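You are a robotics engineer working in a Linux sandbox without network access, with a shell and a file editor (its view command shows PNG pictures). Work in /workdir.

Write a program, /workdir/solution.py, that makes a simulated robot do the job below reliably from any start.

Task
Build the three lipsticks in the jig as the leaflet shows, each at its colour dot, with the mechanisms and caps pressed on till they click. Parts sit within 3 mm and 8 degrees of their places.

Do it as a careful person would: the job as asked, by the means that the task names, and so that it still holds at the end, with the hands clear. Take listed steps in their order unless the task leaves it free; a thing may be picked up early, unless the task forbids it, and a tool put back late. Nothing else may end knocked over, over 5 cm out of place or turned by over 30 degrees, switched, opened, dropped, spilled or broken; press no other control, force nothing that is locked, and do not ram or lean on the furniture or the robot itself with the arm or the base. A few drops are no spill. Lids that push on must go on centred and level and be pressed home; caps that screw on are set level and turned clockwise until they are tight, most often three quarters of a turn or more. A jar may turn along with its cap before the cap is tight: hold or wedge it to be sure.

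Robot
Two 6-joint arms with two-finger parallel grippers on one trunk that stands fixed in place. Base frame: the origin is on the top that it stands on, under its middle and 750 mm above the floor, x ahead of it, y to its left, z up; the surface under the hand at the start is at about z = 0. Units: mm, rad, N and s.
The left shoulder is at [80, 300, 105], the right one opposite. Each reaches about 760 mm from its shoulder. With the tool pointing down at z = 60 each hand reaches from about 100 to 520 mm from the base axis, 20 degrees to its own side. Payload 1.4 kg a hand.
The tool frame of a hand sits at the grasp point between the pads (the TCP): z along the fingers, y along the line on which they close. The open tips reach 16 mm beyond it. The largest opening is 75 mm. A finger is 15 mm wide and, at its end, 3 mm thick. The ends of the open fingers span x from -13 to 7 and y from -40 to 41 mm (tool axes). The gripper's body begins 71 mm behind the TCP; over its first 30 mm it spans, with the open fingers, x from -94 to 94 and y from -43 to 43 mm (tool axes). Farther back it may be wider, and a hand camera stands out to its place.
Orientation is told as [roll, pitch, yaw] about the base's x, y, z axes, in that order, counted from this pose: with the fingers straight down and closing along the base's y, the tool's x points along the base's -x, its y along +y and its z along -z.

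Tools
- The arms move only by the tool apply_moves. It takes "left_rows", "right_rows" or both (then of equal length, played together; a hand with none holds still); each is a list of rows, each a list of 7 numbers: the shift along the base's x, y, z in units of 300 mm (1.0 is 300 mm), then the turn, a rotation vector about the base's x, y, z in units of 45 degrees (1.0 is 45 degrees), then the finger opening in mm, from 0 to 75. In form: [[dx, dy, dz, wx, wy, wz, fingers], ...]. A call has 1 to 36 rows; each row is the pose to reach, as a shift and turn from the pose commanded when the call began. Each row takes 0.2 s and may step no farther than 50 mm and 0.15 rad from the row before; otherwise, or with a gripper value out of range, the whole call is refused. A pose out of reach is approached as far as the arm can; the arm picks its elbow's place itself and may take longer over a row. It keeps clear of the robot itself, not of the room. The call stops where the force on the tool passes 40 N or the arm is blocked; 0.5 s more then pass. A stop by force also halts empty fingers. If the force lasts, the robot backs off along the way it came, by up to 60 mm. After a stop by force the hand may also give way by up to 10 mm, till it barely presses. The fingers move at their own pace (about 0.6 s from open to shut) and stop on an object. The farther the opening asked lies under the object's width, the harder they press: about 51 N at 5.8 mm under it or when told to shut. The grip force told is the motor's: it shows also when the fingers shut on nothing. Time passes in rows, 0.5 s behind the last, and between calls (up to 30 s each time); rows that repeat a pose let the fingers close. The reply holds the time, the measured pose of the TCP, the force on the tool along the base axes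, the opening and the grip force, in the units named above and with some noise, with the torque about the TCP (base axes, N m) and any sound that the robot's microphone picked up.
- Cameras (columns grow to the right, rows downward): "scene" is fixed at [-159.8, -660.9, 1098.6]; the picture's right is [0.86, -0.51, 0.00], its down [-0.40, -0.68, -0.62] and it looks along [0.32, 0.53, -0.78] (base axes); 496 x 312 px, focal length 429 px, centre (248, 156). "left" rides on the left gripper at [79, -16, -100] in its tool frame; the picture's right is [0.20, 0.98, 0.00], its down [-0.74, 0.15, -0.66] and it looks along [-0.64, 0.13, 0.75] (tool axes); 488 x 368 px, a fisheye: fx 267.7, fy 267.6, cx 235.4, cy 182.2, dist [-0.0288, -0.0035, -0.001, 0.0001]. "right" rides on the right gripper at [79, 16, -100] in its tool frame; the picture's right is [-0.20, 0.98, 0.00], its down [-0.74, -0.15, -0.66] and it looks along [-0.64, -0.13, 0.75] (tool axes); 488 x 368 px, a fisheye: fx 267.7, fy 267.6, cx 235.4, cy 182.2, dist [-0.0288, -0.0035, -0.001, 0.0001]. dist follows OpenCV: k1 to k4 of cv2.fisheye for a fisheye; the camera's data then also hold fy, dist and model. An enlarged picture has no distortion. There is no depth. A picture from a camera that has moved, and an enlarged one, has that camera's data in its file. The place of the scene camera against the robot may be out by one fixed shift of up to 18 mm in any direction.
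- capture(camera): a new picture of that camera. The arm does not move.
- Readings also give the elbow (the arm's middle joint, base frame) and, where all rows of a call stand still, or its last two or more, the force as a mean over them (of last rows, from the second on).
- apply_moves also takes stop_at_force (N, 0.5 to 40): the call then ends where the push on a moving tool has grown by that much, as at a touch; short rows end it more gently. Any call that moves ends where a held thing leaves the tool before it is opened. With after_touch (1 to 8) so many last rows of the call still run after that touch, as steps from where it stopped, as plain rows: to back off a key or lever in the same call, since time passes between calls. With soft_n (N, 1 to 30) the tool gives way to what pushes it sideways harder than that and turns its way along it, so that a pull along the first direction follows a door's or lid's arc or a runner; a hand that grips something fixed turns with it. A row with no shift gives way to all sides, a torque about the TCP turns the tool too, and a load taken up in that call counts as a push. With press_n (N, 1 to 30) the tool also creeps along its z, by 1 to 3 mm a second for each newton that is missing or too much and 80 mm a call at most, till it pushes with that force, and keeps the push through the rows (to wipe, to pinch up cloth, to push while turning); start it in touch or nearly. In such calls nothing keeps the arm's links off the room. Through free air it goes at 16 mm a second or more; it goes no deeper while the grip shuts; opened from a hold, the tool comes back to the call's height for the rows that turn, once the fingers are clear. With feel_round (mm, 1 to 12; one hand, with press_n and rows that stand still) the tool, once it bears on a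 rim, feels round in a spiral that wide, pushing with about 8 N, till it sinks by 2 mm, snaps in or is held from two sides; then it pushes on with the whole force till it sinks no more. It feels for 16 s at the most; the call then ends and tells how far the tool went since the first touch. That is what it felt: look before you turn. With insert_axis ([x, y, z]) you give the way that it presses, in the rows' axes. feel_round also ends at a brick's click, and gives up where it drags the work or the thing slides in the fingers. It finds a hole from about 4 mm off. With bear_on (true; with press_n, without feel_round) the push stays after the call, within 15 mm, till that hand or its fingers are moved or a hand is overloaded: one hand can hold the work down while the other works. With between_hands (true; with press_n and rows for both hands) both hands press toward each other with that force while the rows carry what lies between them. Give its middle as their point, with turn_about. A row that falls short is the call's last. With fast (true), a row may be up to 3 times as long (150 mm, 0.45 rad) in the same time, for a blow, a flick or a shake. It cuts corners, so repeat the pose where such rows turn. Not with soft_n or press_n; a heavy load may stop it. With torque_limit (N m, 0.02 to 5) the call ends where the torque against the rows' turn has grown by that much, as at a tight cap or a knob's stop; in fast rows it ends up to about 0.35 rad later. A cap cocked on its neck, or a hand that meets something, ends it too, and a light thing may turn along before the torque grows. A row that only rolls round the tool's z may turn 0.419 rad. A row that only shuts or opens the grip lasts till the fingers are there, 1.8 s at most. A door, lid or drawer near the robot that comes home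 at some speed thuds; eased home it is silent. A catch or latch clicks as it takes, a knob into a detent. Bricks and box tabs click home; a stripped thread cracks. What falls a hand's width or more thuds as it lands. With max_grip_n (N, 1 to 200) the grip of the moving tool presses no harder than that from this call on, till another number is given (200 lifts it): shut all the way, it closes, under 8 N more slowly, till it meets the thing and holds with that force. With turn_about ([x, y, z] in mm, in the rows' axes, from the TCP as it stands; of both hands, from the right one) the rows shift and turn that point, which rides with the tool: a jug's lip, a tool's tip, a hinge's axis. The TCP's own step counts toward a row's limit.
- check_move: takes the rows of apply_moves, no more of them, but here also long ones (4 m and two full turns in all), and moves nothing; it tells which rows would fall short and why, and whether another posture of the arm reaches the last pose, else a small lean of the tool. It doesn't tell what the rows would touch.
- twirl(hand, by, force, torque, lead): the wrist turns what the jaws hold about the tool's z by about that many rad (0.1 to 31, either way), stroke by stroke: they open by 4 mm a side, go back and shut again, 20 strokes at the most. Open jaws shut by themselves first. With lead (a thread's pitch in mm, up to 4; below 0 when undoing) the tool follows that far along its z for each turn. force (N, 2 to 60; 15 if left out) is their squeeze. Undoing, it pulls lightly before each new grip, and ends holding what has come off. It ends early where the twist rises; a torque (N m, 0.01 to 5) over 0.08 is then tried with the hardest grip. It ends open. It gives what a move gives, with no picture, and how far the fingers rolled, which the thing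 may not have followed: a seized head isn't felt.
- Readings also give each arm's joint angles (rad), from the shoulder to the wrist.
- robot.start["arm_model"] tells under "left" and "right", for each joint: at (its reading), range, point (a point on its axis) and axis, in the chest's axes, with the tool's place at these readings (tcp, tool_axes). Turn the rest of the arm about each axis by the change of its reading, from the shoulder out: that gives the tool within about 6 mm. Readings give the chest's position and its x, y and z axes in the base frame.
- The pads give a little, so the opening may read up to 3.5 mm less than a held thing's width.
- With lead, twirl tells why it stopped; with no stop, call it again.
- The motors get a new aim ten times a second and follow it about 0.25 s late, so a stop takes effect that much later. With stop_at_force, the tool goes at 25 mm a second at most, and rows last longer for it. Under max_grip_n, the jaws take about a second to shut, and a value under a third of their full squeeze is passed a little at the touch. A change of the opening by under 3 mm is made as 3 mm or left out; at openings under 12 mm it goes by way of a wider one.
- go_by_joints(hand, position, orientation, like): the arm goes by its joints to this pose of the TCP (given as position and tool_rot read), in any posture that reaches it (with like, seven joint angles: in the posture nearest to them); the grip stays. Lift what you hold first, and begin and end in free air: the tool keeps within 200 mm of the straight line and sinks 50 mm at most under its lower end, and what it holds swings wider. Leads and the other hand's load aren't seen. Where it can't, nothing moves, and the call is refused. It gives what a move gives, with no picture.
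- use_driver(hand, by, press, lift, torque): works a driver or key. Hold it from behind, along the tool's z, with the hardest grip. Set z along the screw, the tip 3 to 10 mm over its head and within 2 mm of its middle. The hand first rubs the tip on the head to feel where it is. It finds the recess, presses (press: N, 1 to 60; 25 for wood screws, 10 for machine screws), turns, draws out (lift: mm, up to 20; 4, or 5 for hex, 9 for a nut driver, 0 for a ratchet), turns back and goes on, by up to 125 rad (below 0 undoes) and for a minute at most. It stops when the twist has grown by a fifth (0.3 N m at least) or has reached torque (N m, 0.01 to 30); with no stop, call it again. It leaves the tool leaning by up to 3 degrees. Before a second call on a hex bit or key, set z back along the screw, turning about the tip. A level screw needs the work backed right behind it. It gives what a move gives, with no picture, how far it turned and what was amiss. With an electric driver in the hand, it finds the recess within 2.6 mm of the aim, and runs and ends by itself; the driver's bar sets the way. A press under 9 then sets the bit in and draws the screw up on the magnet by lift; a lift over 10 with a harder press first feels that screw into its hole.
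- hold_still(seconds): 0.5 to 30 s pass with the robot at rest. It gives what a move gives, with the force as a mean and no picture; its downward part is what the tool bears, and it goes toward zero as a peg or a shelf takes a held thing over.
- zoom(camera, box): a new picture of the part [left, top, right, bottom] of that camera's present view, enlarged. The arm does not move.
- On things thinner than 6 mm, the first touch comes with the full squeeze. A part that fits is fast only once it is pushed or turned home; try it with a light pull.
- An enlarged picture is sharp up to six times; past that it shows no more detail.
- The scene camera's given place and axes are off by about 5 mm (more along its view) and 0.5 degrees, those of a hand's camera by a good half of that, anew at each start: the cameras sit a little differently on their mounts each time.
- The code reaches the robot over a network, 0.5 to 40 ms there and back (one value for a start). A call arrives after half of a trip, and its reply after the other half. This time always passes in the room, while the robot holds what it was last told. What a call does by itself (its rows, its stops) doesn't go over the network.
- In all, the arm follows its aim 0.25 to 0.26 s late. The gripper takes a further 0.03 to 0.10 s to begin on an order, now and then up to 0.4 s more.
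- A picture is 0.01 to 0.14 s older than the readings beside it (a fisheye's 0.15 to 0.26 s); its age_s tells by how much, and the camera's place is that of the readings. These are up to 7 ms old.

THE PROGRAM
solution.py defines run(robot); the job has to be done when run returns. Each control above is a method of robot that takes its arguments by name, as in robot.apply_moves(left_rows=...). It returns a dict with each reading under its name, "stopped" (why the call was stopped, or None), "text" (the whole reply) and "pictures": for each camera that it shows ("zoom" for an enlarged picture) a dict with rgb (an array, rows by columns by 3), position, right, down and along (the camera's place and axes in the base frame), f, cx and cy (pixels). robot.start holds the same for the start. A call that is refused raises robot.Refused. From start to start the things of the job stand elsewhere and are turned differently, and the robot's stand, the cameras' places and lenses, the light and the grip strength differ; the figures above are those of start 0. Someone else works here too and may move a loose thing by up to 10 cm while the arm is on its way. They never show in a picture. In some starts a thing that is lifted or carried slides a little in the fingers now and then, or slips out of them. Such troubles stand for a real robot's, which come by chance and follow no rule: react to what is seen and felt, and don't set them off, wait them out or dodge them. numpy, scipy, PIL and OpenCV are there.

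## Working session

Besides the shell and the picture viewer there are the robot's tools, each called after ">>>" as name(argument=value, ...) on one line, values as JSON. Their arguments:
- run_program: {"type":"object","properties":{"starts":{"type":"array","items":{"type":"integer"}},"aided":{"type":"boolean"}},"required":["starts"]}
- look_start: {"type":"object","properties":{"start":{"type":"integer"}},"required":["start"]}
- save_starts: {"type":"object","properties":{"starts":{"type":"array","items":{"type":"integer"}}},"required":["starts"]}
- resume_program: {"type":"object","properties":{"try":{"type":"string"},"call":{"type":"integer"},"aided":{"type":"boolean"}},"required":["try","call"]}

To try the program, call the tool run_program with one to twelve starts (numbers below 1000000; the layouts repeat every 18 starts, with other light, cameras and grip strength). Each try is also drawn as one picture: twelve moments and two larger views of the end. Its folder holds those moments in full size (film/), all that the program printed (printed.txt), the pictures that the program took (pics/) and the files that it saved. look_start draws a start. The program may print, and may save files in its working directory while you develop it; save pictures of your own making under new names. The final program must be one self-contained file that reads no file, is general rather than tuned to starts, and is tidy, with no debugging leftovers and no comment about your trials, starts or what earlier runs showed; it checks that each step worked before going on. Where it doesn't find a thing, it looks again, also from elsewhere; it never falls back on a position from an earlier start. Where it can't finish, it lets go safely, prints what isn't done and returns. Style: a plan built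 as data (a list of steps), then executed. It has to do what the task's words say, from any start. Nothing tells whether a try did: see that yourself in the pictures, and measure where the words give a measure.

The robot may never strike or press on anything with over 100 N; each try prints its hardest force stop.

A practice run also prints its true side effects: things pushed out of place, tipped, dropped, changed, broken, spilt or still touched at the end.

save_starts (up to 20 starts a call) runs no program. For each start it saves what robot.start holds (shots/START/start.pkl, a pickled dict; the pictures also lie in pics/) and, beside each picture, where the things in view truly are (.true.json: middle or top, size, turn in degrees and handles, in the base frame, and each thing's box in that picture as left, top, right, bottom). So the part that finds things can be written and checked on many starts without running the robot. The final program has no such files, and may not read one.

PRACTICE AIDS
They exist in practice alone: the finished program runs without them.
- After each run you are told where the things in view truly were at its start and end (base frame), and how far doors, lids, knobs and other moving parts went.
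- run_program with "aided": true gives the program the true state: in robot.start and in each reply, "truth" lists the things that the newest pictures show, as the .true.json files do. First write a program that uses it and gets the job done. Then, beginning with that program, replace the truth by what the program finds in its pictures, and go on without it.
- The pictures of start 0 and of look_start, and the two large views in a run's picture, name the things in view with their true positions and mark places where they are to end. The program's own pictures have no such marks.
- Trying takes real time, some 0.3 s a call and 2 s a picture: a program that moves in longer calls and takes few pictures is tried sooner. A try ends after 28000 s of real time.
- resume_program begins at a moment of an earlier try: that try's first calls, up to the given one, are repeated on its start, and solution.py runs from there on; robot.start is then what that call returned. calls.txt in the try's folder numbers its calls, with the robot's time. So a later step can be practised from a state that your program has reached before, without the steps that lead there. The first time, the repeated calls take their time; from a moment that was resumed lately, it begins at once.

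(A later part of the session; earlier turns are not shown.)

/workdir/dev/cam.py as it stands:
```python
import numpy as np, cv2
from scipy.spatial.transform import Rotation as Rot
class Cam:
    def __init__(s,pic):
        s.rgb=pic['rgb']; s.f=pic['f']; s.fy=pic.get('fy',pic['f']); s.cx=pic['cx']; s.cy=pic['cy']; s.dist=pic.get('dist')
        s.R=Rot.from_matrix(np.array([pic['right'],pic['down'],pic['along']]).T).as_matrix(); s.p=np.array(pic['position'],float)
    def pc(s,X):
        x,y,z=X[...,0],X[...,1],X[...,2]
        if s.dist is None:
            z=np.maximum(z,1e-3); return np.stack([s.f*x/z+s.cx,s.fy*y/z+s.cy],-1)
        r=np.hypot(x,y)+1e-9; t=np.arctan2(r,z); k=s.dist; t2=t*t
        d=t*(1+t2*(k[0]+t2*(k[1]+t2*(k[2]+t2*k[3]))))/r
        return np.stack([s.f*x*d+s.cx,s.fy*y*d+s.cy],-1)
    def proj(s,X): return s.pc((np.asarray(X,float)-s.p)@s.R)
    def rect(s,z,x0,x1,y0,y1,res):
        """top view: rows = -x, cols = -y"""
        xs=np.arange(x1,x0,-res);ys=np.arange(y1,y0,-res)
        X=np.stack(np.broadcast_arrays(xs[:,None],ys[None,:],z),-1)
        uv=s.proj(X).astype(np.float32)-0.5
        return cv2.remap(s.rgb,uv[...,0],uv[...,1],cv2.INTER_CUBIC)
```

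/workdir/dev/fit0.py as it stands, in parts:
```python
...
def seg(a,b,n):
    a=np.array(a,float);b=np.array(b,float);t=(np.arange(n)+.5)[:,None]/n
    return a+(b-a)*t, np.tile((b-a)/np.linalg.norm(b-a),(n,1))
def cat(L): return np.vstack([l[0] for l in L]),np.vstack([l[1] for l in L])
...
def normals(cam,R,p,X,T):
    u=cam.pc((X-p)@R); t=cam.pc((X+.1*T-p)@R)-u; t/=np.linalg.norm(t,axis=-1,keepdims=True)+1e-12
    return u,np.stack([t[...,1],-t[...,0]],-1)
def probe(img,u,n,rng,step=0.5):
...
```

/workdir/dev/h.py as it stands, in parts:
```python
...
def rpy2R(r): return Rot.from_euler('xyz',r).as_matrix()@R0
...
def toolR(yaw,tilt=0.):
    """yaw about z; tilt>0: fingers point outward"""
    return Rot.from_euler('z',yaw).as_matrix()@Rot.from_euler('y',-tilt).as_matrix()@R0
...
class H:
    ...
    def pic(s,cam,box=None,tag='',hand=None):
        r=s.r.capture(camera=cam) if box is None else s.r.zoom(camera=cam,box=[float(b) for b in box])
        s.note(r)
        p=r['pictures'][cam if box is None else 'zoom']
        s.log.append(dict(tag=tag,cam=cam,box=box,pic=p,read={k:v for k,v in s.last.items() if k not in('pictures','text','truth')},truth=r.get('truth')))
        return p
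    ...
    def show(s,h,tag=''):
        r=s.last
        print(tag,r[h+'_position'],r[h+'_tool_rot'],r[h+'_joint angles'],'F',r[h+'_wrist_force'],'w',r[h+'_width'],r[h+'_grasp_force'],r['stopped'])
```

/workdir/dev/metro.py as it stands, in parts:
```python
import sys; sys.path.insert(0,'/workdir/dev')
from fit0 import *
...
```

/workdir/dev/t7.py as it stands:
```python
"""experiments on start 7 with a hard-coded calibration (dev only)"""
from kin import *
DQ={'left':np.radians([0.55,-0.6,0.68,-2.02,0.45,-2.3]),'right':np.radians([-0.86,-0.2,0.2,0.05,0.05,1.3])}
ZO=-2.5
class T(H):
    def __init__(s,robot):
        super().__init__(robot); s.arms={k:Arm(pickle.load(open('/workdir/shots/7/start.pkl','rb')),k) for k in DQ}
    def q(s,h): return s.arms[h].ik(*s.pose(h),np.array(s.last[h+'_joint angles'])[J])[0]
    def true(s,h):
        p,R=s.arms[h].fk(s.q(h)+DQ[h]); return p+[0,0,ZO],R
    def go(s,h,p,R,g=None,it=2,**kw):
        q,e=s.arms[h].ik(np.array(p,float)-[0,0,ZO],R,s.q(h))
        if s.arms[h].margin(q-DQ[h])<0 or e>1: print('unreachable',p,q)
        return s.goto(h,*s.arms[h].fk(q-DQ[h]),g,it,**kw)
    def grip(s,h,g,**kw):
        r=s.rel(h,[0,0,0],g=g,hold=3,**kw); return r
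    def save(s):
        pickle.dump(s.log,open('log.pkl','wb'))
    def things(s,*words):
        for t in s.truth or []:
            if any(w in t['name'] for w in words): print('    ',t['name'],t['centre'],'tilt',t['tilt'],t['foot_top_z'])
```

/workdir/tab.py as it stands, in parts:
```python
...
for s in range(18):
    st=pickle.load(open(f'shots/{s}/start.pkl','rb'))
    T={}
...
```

View /tmp/m.png

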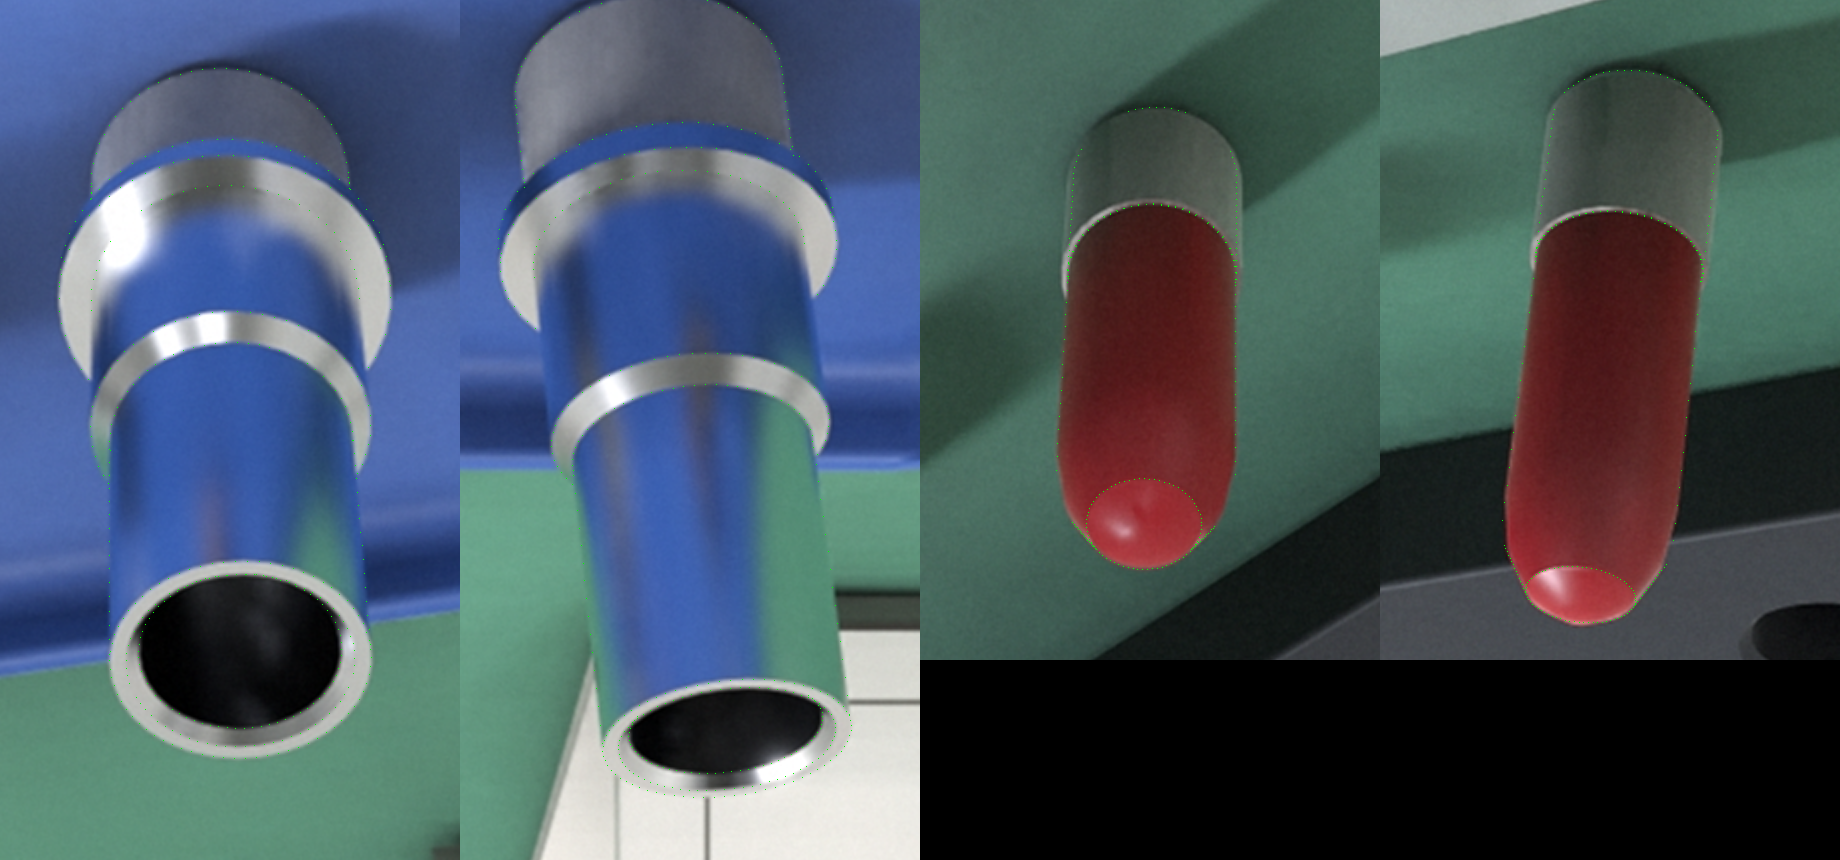

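```bash
cd /workdir
cat > /tmp/t.py <<'EOF'
import sys; sys.path.insert(0,'/workdir/dev')
from cam import *
import pickle
from PIL import Image
out=[]
for s in (13,5,1,16,6,15):
    st=pickle.load(open(f'shots/{s}/start.pkl','rb'));c=Cam(st['pictures']['scene'])
    im=c.rect(0,-150,750,-700,900,2.0).copy()
    for x in range(-100,701,100):
        for y in range(-600,901,100): cv2.circle(im,(int((900-y)/2),int((750-x)/2)),4 if x==0 or y==0 else 2,(255,0,255),-1)
    cv2.putText(im,str(s),(5,25),0,.8,(255,255,0),2);out.append(im)
Image.fromarray(np.vstack([np.hstack(out[k:k+2]) for k in (0,2,4)])).save('/tmp/m.png')
EOF
python3 /tmp/t.py
```

```text
(no output)
```

View /tmp/m.png

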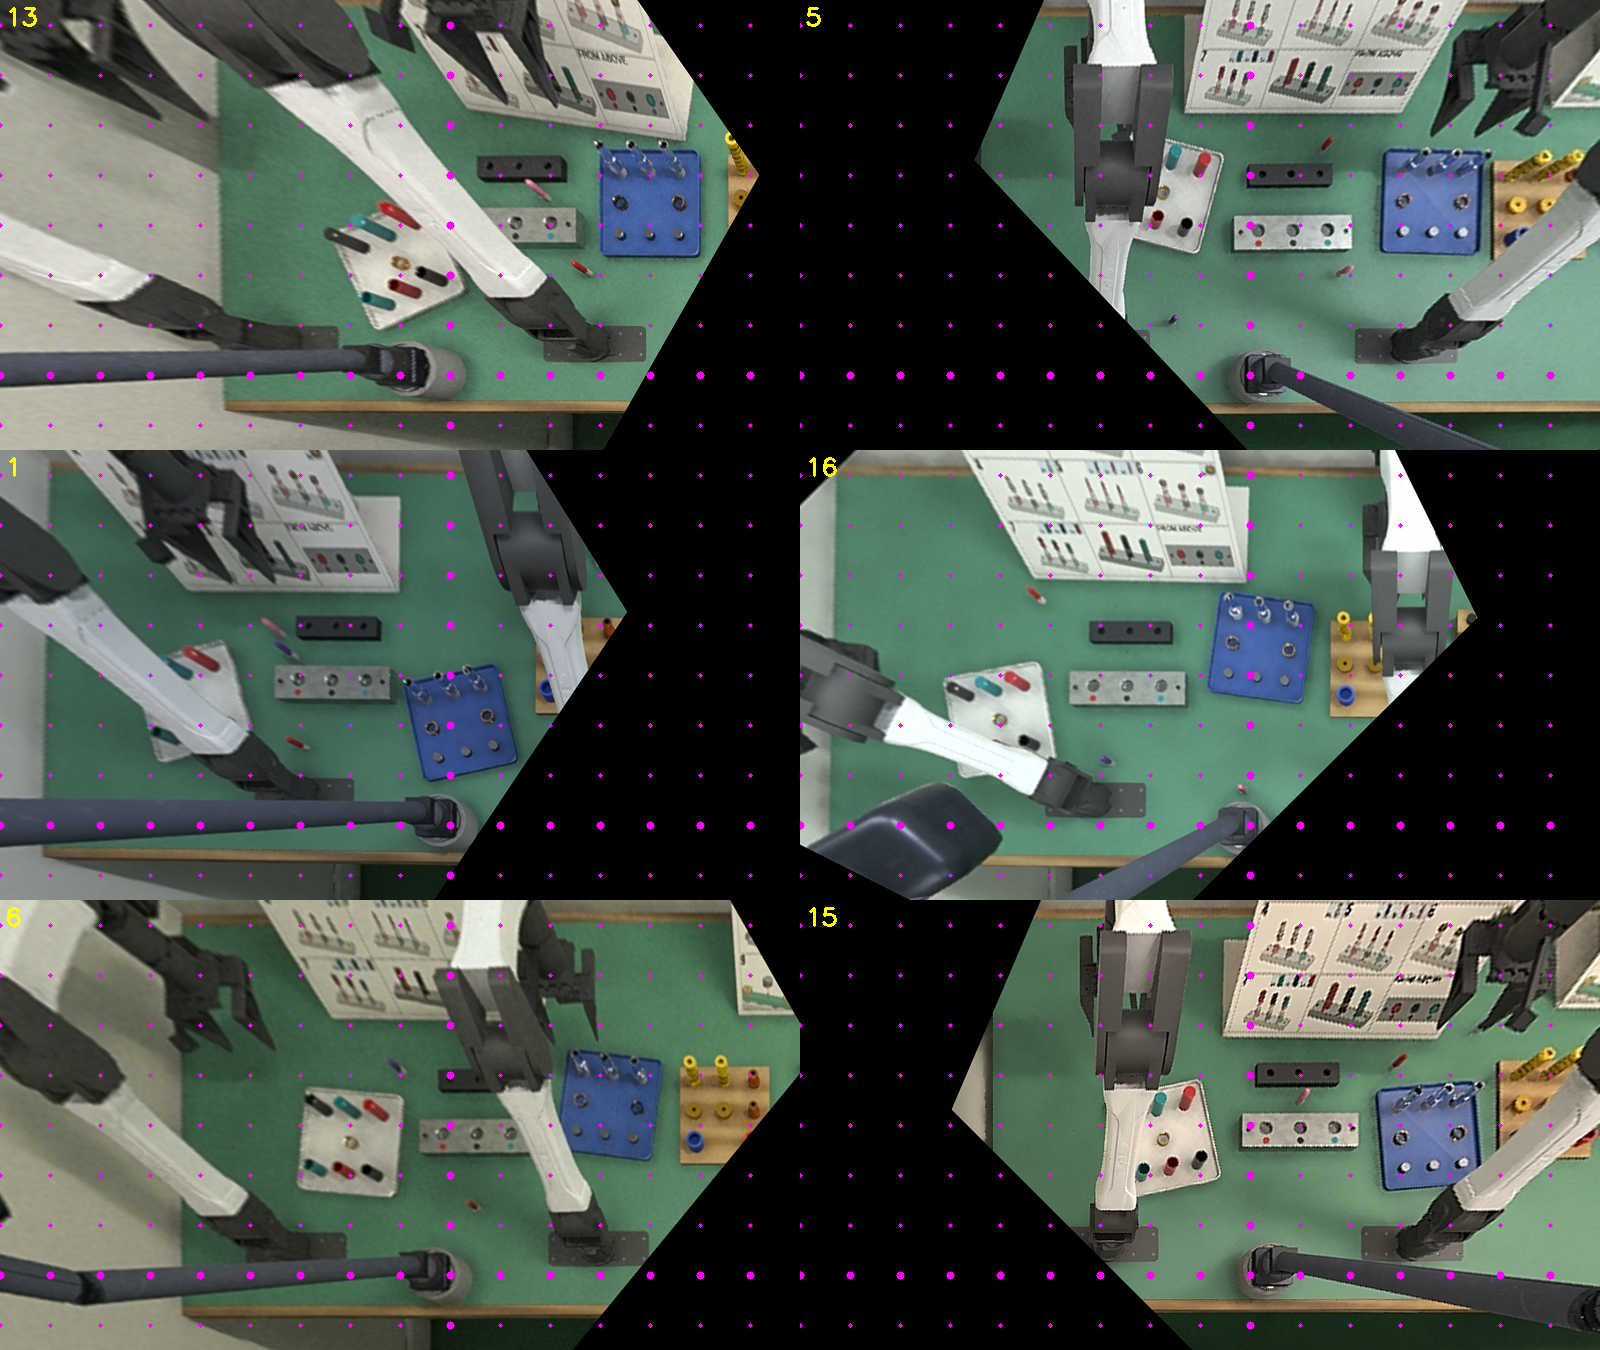

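```bash
cd /workdir
cat > solution.py <<'EOF'
import sys; sys.path.insert(0,'/workdir/dev')
from t7 import *
def run(robot):
    h=T(robot)
    for hand in ('left','right'):
        h.go(hand,[300,264 if hand=='left' else -240,100],toolR(0,-0.05))
        for g in (75,45,15):
            h.grip(hand,g);h.show(hand)
            h.pic(hand,[135,100,335,300],'f')
            if g==15: h.pic(hand,[195,120,275,200],'tip')
    h.save()
EOF
```

```text
(no output)
```

>>> run_program(starts=[25])

```text
start 25: the program ran to its end; ended at 14 s after 18 calls; force stops 0; side effects: none; picture: runs/010_start25/film.png
truly, at the start (base frame, mm): red lipstick base middle [249.0, 255.0, 19.0], turned -81.0 degrees; steel weight middle [255.0, -187.0, 10.0], turned -89.0 degrees; pink dummy bullet middle [340.0, 46.0, 20.0], turned 75.0 degrees; gold collar middle [309.0, 264.0, 9.0], turned -81.0 degrees; black lipstick base middle [258.0, 199.0, 19.0], turned -81.0 degrees; steel weight middle [256.0, -243.0, 10.0], turned -89.0 degrees; red dummy bullet middle [339.0, 88.0, 20.0], turned 145.0 degrees; gold collar middle [315.0, -186.0, 9.0], turned -89.0 degrees; teal lipstick base middle [240.0, 310.0, 19.0], turned -81.0 degrees; steel weight middle [257.0, -299.0, 10.0], turned -89.0 degrees; purple dummy bullet middle [90.0, -11.0, 20.0], turned -21.0 degrees; gold collar middle [317.0, -298.0, 9.0], turned -89.0 degrees; silver mechanism middle [375.0, -185.0, 31.0], turned -89.0 degrees; red lipstick cap middle [377.0, 218.0, 24.0], turned -81.0 degrees; silver mechanism middle [376.0, -241.0, 31.0], turned -89.0 degrees; black lipstick cap middle [359.0, 329.0, 24.0], turned -81.0 degrees
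truly, at the end (base frame, mm): red lipstick base middle [249.0, 255.0, 19.0], turned -81.0 degrees; steel weight middle [255.0, -187.0, 10.0], turned -89.0 degrees; pink dummy bullet middle [340.0, 46.0, 20.0], turned 75.0 degrees; gold collar middle [309.0, 264.0, 9.0], turned -81.0 degrees; black lipstick base middle [258.0, 199.0, 19.0], turned -81.0 degrees; steel weight middle [256.0, -243.0, 10.0], turned -89.0 degrees; red dummy bullet middle [339.0, 88.0, 20.0], turned 145.0 degrees; gold collar middle [315.0, -186.0, 9.0], turned -89.0 degrees; teal lipstick base middle [240.0, 310.0, 19.0], turned -81.0 degrees; steel weight middle [257.0, -299.0, 10.0], turned -89.0 degrees; purple dummy bullet middle [90.0, -11.0, 20.0], turned -21.0 degrees; gold collar middle [317.0, -298.0, 9.0], turned -89.0 degrees; silver mechanism middle [375.0, -185.0, 31.0], turned -89.0 degrees; red lipstick cap middle [377.0, 218.0, 24.0], turned -81.0 degrees; silver mechanism middle [376.0, -241.0, 31.0], turned -89.0 degrees; black lipstick cap middle [359.0, 329.0, 24.0], turned -81.0 degrees
 [294.5, 263.0, 104.4] [0.0, 0.086, 0.051] [0.115, 0.113, 0.0, 1.805, 1.307, 1.557, 0.166] F [1.3, 0.6, -0.9] w 75.1 0.1 None
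 [294.4, 262.6, 104.4] [0.0, 0.082, 0.051] [0.117, 0.11, 0.0, 1.808, 1.304, 1.557, 0.168] F [0.3, 0.0, 0.1] w 44.9 0.0 None
 [294.3, 262.8, 104.4] [0.0, 0.084, 0.052] [0.117, 0.11, 0.0, 1.808, 1.304, 1.557, 0.168] F [1.1, -0.3, -0.6] w 15.1 0.0 None
 [299.7, -236.2, 102.0] [0.002, 0.051, 0.037] [0.22, 0.122, 0.0, 1.796, 1.272, 1.56, 0.183] F [0.6, 0.2, -0.1] w 75.1 0.0 None
 [299.5, -236.4, 101.8] [0.002, 0.047, 0.037] [0.22, 0.119, 0.0, 1.801, 1.267, 1.56, 0.182] F [-0.8, -0.2, 0.2] w 44.9 0.1 None
 [299.4, -236.3, 101.8] [0.002, 0.047, 0.037] [0.22, 0.119, 0.0, 1.801, 1.269, 1.56, 0.183] F [-0.7, -0.6, -0.6] w 15.1 0.1 None
```

```bash
cd /workdir; cat > /tmp/t.py <<'EOF'
import sys; sys.path.insert(0,'/workdir/dev')
from cam import *
from h import *
import pickle
from PIL import Image
L=pickle.load(open('runs/010_start25/log.pkl','rb'))
out=[]
for e in L:
    if e['tag']!='f': continue
    c=Cam(e['pic']);h=e['cam'];r=e['read'];Rt=rpy2R(r[h+'_tool_rot']);pt=np.array(r[h+'_position'])
    # resample on the plane x=6 of the tool: cols = y - w/2 side, rows = z
    w=r[h+'_width']
    zs=np.arange(24,-40,-1/8);row=[]
    for s in (-1,1):
        ys=s*w/2+np.arange(-14,14,1/8)+s*6
        X=np.stack(np.broadcast_arrays(6.,ys[None,:],zs[:,None]),-1)@Rt.T+pt
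        uv=c.proj(X).astype(np.float32)-.5;im=cv2.remap(c.rgb,uv[...,0],uv[...,1],cv2.INTER_CUBIC)
        im=(255*(im/255.)**.55).astype(np.uint8)
        for z in range(-40,25,8):
            for y in (-5,0,5,10,15): cv2.circle(im,(int((s*y-s*6+14)*8),int((24-z)*8)),1,(255,0,0) if y==0 or z==16 else (255,255,0),-1)
        row.append(im)
    out.append(np.hstack(row))
Image.fromarray(np.vstack([np.hstack(out[:3]),np.hstack(out[3:])])).save('/tmp/m.png')
EOF
python3 /tmp/t.py
```

```text
(no output)
```

View /tmp/m.png

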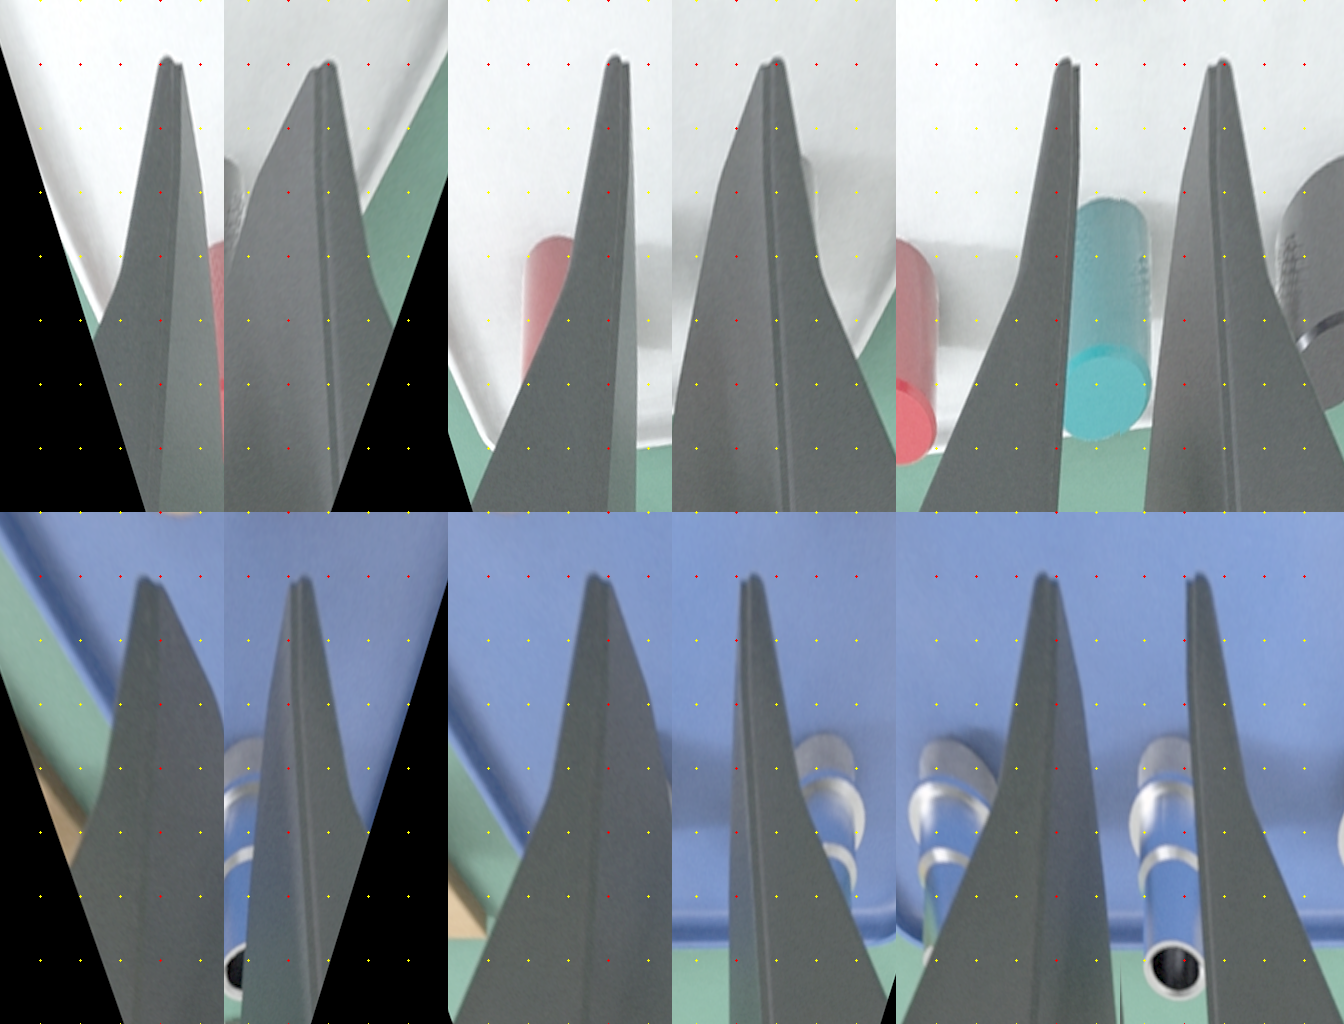

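```bash
cd /workdir; cat > dev/fingerfit.py <<'EOF'
import sys; sys.path.insert(0,'/workdir/dev')
from fit0 import *
from kin import *
from PIL import Image
np.set_printoptions(suppress=True,linewidth=160,precision=2)
obs=[]
def add(pic,read,h,key):
    c=Cam(pic);Rt=rpy2R(read[h+'_tool_rot']);pt=np.array(read[h+'_position'])
    c.R=Rt.T@c.R;c.p=Rt.T@(c.p-pt);c.w=read[h+'_width'];c.key=key;c.img=cv2.GaussianBlur(c.rgb.astype(np.float32)/255,(0,0),0.7);c.h=h;obs.append(c)
for e in pickle.load(open('runs/010_start25/log.pkl','rb')): add(e['pic'],e['read'],e['cam'],'z'+e['cam'])
for s in range(18):
    st=pickle.load(open(f'shots/{s}/start.pkl','rb'))
    for h in ('left','right'): add(st['pictures'][h],st,h,f'{s}{h}')
keys=sorted({c.key for c in obs})
for h in ('left','right'):
    P=np.array([c.p for c in obs if c.h==h and c.dist is not None]);W=Rot.from_matrix([c.R for c in obs if c.h==h and c.dist is not None]);print(h,P.mean(0),P.std(0),W.mean().as_rotvec().round(4).tolist(),np.degrees((W*W.mean().inv()).as_rotvec()).std(0))
    for c in obs:
        if c.h==h: c.p=P.mean(0);c.R=W.mean().as_matrix()
V0=np.array([[6,20.5,-40],[6,8,-11],[6,2.9,15.5],[6,1.5,16.7],[-5,0,16],[-17,.5,3],[-38,2,-30]],float)
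def model(V,w):
    o=[]
    for s in (-1,1):
        U=V.copy();U[:,1]=s*(U[:,1]+w/2)
        o+=[seg(U[0]*.95+U[1]*.05,U[1]*.9+U[0]*.1,14),seg(U[1]*.9+U[2]*.1,U[2]*.95+U[1]*.05,14),seg(U[3]-[0,.3,0],U[3]+[0,.3,0],2),seg(U[4]*.85+U[5]*.15,U[5]*.85+U[4]*.15,8),seg(U[5]*.9+U[6]*.1,U[6],14)]
    return cat(o)
free=[(0,0),(0,1),(1,0),(1,1),(1,2),(2,0),(2,1),(3,0),(3,2),(4,0),(4,1),(5,0),(5,1),(5,2),(6,0),(6,1)]
def unpack(x):
    V=V0.copy()
    for k,(i,j) in enumerate(free): V[i,j]+=x[k]
    return V,dict(zip(keys,x[len(free):].reshape(-1,6)))
x=np.zeros(len(free)+6*len(keys))
def pose(c,m): return Rot.from_rotvec(m[3:]/200).as_matrix()@c.R,c.p+m[:3]
V,M=unpack(x)
for c in obs:
    if c.dist is None and c.w<70: continue
    X,T=model(V0,c.w);u,n=normals(c,c.R,c.p,X,T);k=c.f/267
    b=cv2.GaussianBlur(c.img,(0,0),1.5*k); gx=cv2.Sobel(b,-1,1,0)/8;gy=cv2.Sobel(b,-1,0,1)/8;best=(-1,)
    G=np.stack(np.meshgrid(*[np.arange(-6,6.1,.5)]*3),-1).reshape(-1,1,3);U=c.pc((X-c.p-G)@c.R);ui=np.clip(U.astype(int),0,np.array(c.rgb.shape[1::-1])-1)
    g=np.minimum(np.linalg.norm(gx[ui[...,1],ui[...,0]]*n[:,:1]+gy[ui[...,1],ui[...,0]]*n[:,1:],axis=-1),.05/k).sum(1)
    M[c.key][:3]=G[g.argmax(),0]
for rg in (3,2,1.5,1,1):
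    V,M=unpack(x);O=[]
    for c in obs:
        X,T=model(V,c.w);u,n=normals(c,*pose(c,M[c.key]),X,T);d,g=probe(c.img,u,n,rg*max(1,c.f/400));wt=np.minimum(g/.04,1)*(u>3).all(1)*(u[:,0]<485)*(u[:,1]<c.rgb.shape[0]-3)
        if c.w<70:
            s=1 if c.h=='left' else 0; wt[(1-s)*52+30:(1-s)*52+52]=0
        O.append((u,n,d,wt))
    def res(x):
        V,M=unpack(x);o=[]
        for c,(u,n,d,wt) in zip(obs,O):
            R,p=pose(c,M[c.key]);o.append(wt*(((c.pc((model(V,c.w)[0]-p)@R)-u)*n).sum(1)-d))
        return np.concatenate(o+[x[:len(free)]*.05,(x[len(free):].reshape(-1,6)*[.2,.2,.2,.4,.4,.4]).ravel()])
    r=least_squares(res,x,loss='soft_l1',f_scale=.3,max_nfev=4);x=r.x
    print(rg,np.median(abs(r.fun)))
V,M=unpack(x);print(V)
A=np.array([M[k] for k in keys if k[0]!='z']);print(A.mean(0),A.std(0),M['zleft'],M['zright'])
ims=[]
for c,(u,n,d,wt) in list(zip(obs,O))[:3]:
    im=c.rgb.copy()
    for a in u[wt>.3]: im[int(a[1]),int(a[0])]=(255,0,0)
    ims.append(im)
Image.fromarray(np.hstack(ims)).save('/tmp/m.png')
print(np.round(np.median([d for c,(u,n,d,wt) in zip(obs,O) if c.h=='left' and c.dist is not None],0),1))
EOF
time python3 dev/fingerfit.py
```

```text
left [ 78.46 -16.26 -99.71] [0.41 0.51 0.15] [-0.5996, -0.4881, 1.3038] [0.08 0.07 0.06]
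right [ 78.31  16.47 -99.36] [0.57 0.56 0.41] [-0.5146, -0.6326, 1.6898] [0.05 0.06 0.06]
3 0.43916676790110254
2 0.43452223017811775
1.5 0.43647221848368645
1 0.47523339185863733
1 0.47523339185863733
[[  5.91  20.32 -40.  ]
 [  6.22   7.84 -11.08]
 [  6.49   3.19  15.5 ]
 [  5.81   1.5   16.58]
 [ -4.89   0.51  16.  ]
 [-17.01   0.48   2.98]
 [-38.32   0.79 -30.  ]]
[ 2.46 -0.3  -2.   -0.01 -0.01 -0.01] [2.24 1.43 2.51 0.03 0.03 0.04] [ 1.77 -2.24 -4.34  0.21  0.17  0.08] [ 1.92  0.46 -1.45 -0.25 -0.07 -0.16]
[-0.6 -0.5 -0.5 -0.3 -0.3 -0.6 -0.4 -0.2 -0.2 -0.1 -0.2 -0.4 -0.1 -0.   0.2  0.1  0.1  0.  -0.  -0.  -0.1 -0.  -0.3 -0.3 -0.3 -0.1 -0.4 -0.5 -0.8 -0.9 -0.1
 -0.3 -0.3 -0.2 -0.3 -0.2 -0.3 -0.4 -0.3 -0.3 -0.5 -0.4 -0.4 -0.5 -0.5 -0.6 -0.7 -0.7 -0.8 -0.8 -0.9 -0.9 -0.3 -0.4 -0.2 -0.3 -0.2 -0.2 -0.3 -0.3 -0.2 -0.2
 -0.1 -0.1 -0.1 -0.2 -0.2 -0.2 -0.2 -0.2 -0.1 -0.1 -0.  -0.  -0.   0.   0.1  0.1  0.1  0.1 -0.8 -0.5  0.3  0.1  0.2  0.3  0.3  0.3  0.3  0.4  0.1 -0.  -0.1
 -0.2 -0.4 -0.4 -0.5 -0.7 -0.9 -0.8 -1.  -1.  -1.  -1. ]
real	0m21.465s
user	0m22.392s
sys	0m0.584s
```

View /tmp/m.png

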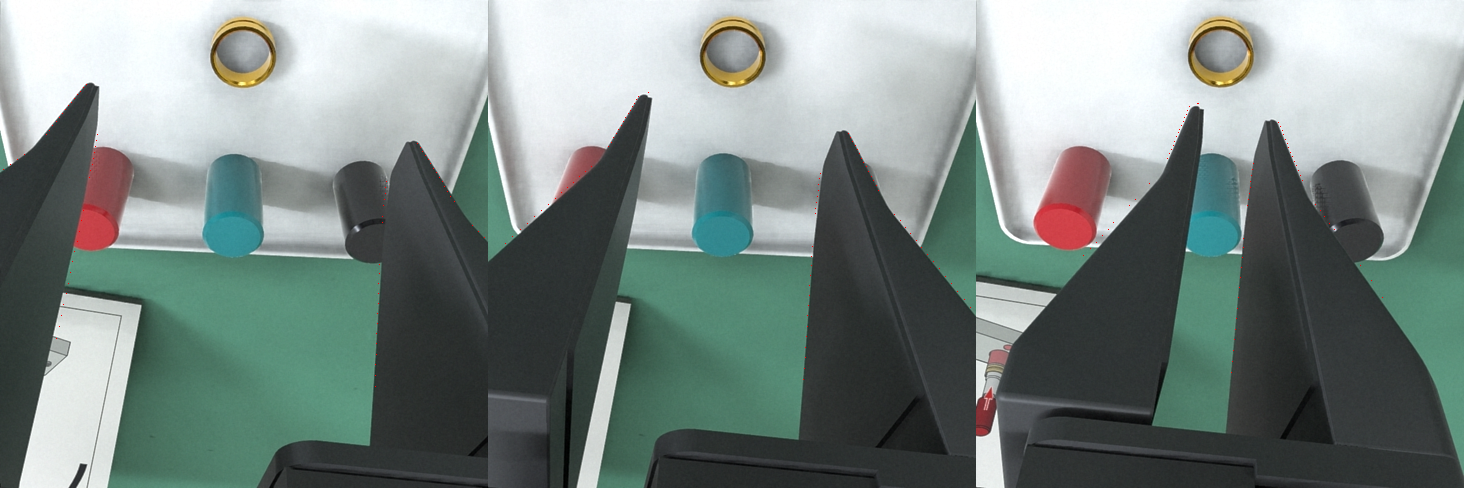

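```bash
cd /workdir; python3 - <<'EOF'
s=open('dev/fingerfit.py').read()
s=s.replace("""    r=least_squares(res,x,loss='soft_l1',f_scale=.3,max_nfev=4);x=r.x
    print(rg,np.median(abs(r.fun)))""","""    f0=res(x);Jm=np.array([(res(x+1e-3*e)-f0)/1e-3 for e in np.eye(len(x))]).T;dx=np.zeros(len(x))
    for it in range(8):
        w=1/(1+((f0+Jm@dx)/(rg*.3))**2);w[-len(x):]=1;dx=-np.linalg.solve(Jm.T@(Jm*w[:,None]),Jm.T@(w*f0))
    x=x+dx;print(rg,np.median(abs(res(x))))""").replace("(3,2,1.5,1,1)","(4,3,2,1.5,1,1)").replace("[.2,.2,.2,.4,.4,.4]","[.3,.3,.3,.5,.5,.5]")
open('dev/fingerfit.py','w').write(s)
EOF
time python3 dev/fingerfit.py
```

```text
left [ 78.46 -16.26 -99.71] [0.41 0.51 0.15] [-0.5996, -0.4881, 1.3038] [0.08 0.07 0.06]
right [ 78.31  16.47 -99.36] [0.57 0.56 0.41] [-0.5146, -0.6326, 1.6898] [0.05 0.06 0.06]
4 0.12616225565078248
3 0.11601524787730465
2 0.10864493118740402
1.5 0.10740426738754758
1 0.10615910400387084
1 0.11034064682539599
[[  5.32  19.21 -40.  ]
 [  4.97   7.52 -11.37]
 [  4.58   3.    15.5 ]
 [  4.16   1.5   16.99]
 [ -6.38   0.03  16.  ]
 [-18.58   0.07   2.55]
 [-47.9    2.05 -30.  ]]
[ 0.04 -0.31 -0.01 -0.28  0.04  0.09] [2.44 1.29 2.77 0.5  0.47 0.3 ] [-1.   -1.48 -0.12  0.9  -0.51  0.22] [-0.02 -0.59  0.28 -0.79 -0.83 -0.84]
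[-0.  -0.  -0.   0.1  0.  -0.   0.  -0.  -0.  -0.   0.1  0.1  0.   0.  -0.1 -0.1 -0.2 -0.2 -0.2 -0.1 -0.1 -0.  -0.2 -0.2 -0.1 -0.1 -0.3 -0.2 -0.  -0.3 -0.
 -0.2 -0.1 -0.1 -0.1 -0.1 -0.2 -0.1 -0.1 -0.  -0.1 -0.1 -0.1 -0.1 -0.1  0.  -0.  -0.   0.  -0.  -0.  -0.1 -0.   0.   0.1  0.   0.   0.1  0.   0.  -0.1 -0.1
 -0.1 -0.  -0.1 -0.  -0.   0.  -0.  -0.  -0.  -0.1 -0.1 -0.1 -0.1 -0.1 -0.1 -0.1 -0.1 -0.2 -0.   0.1 -0.  -0.1 -0.1 -0.   0.  -0.1 -0.1 -0.  -0.   0.  -0.1
 -0.1 -0.  -0.1 -0.1 -0.1  0.  -0.1 -0.  -0.   0.  -0. ]
real	0m25.267s
user	0m23.896s
sys	0m0.786s
```

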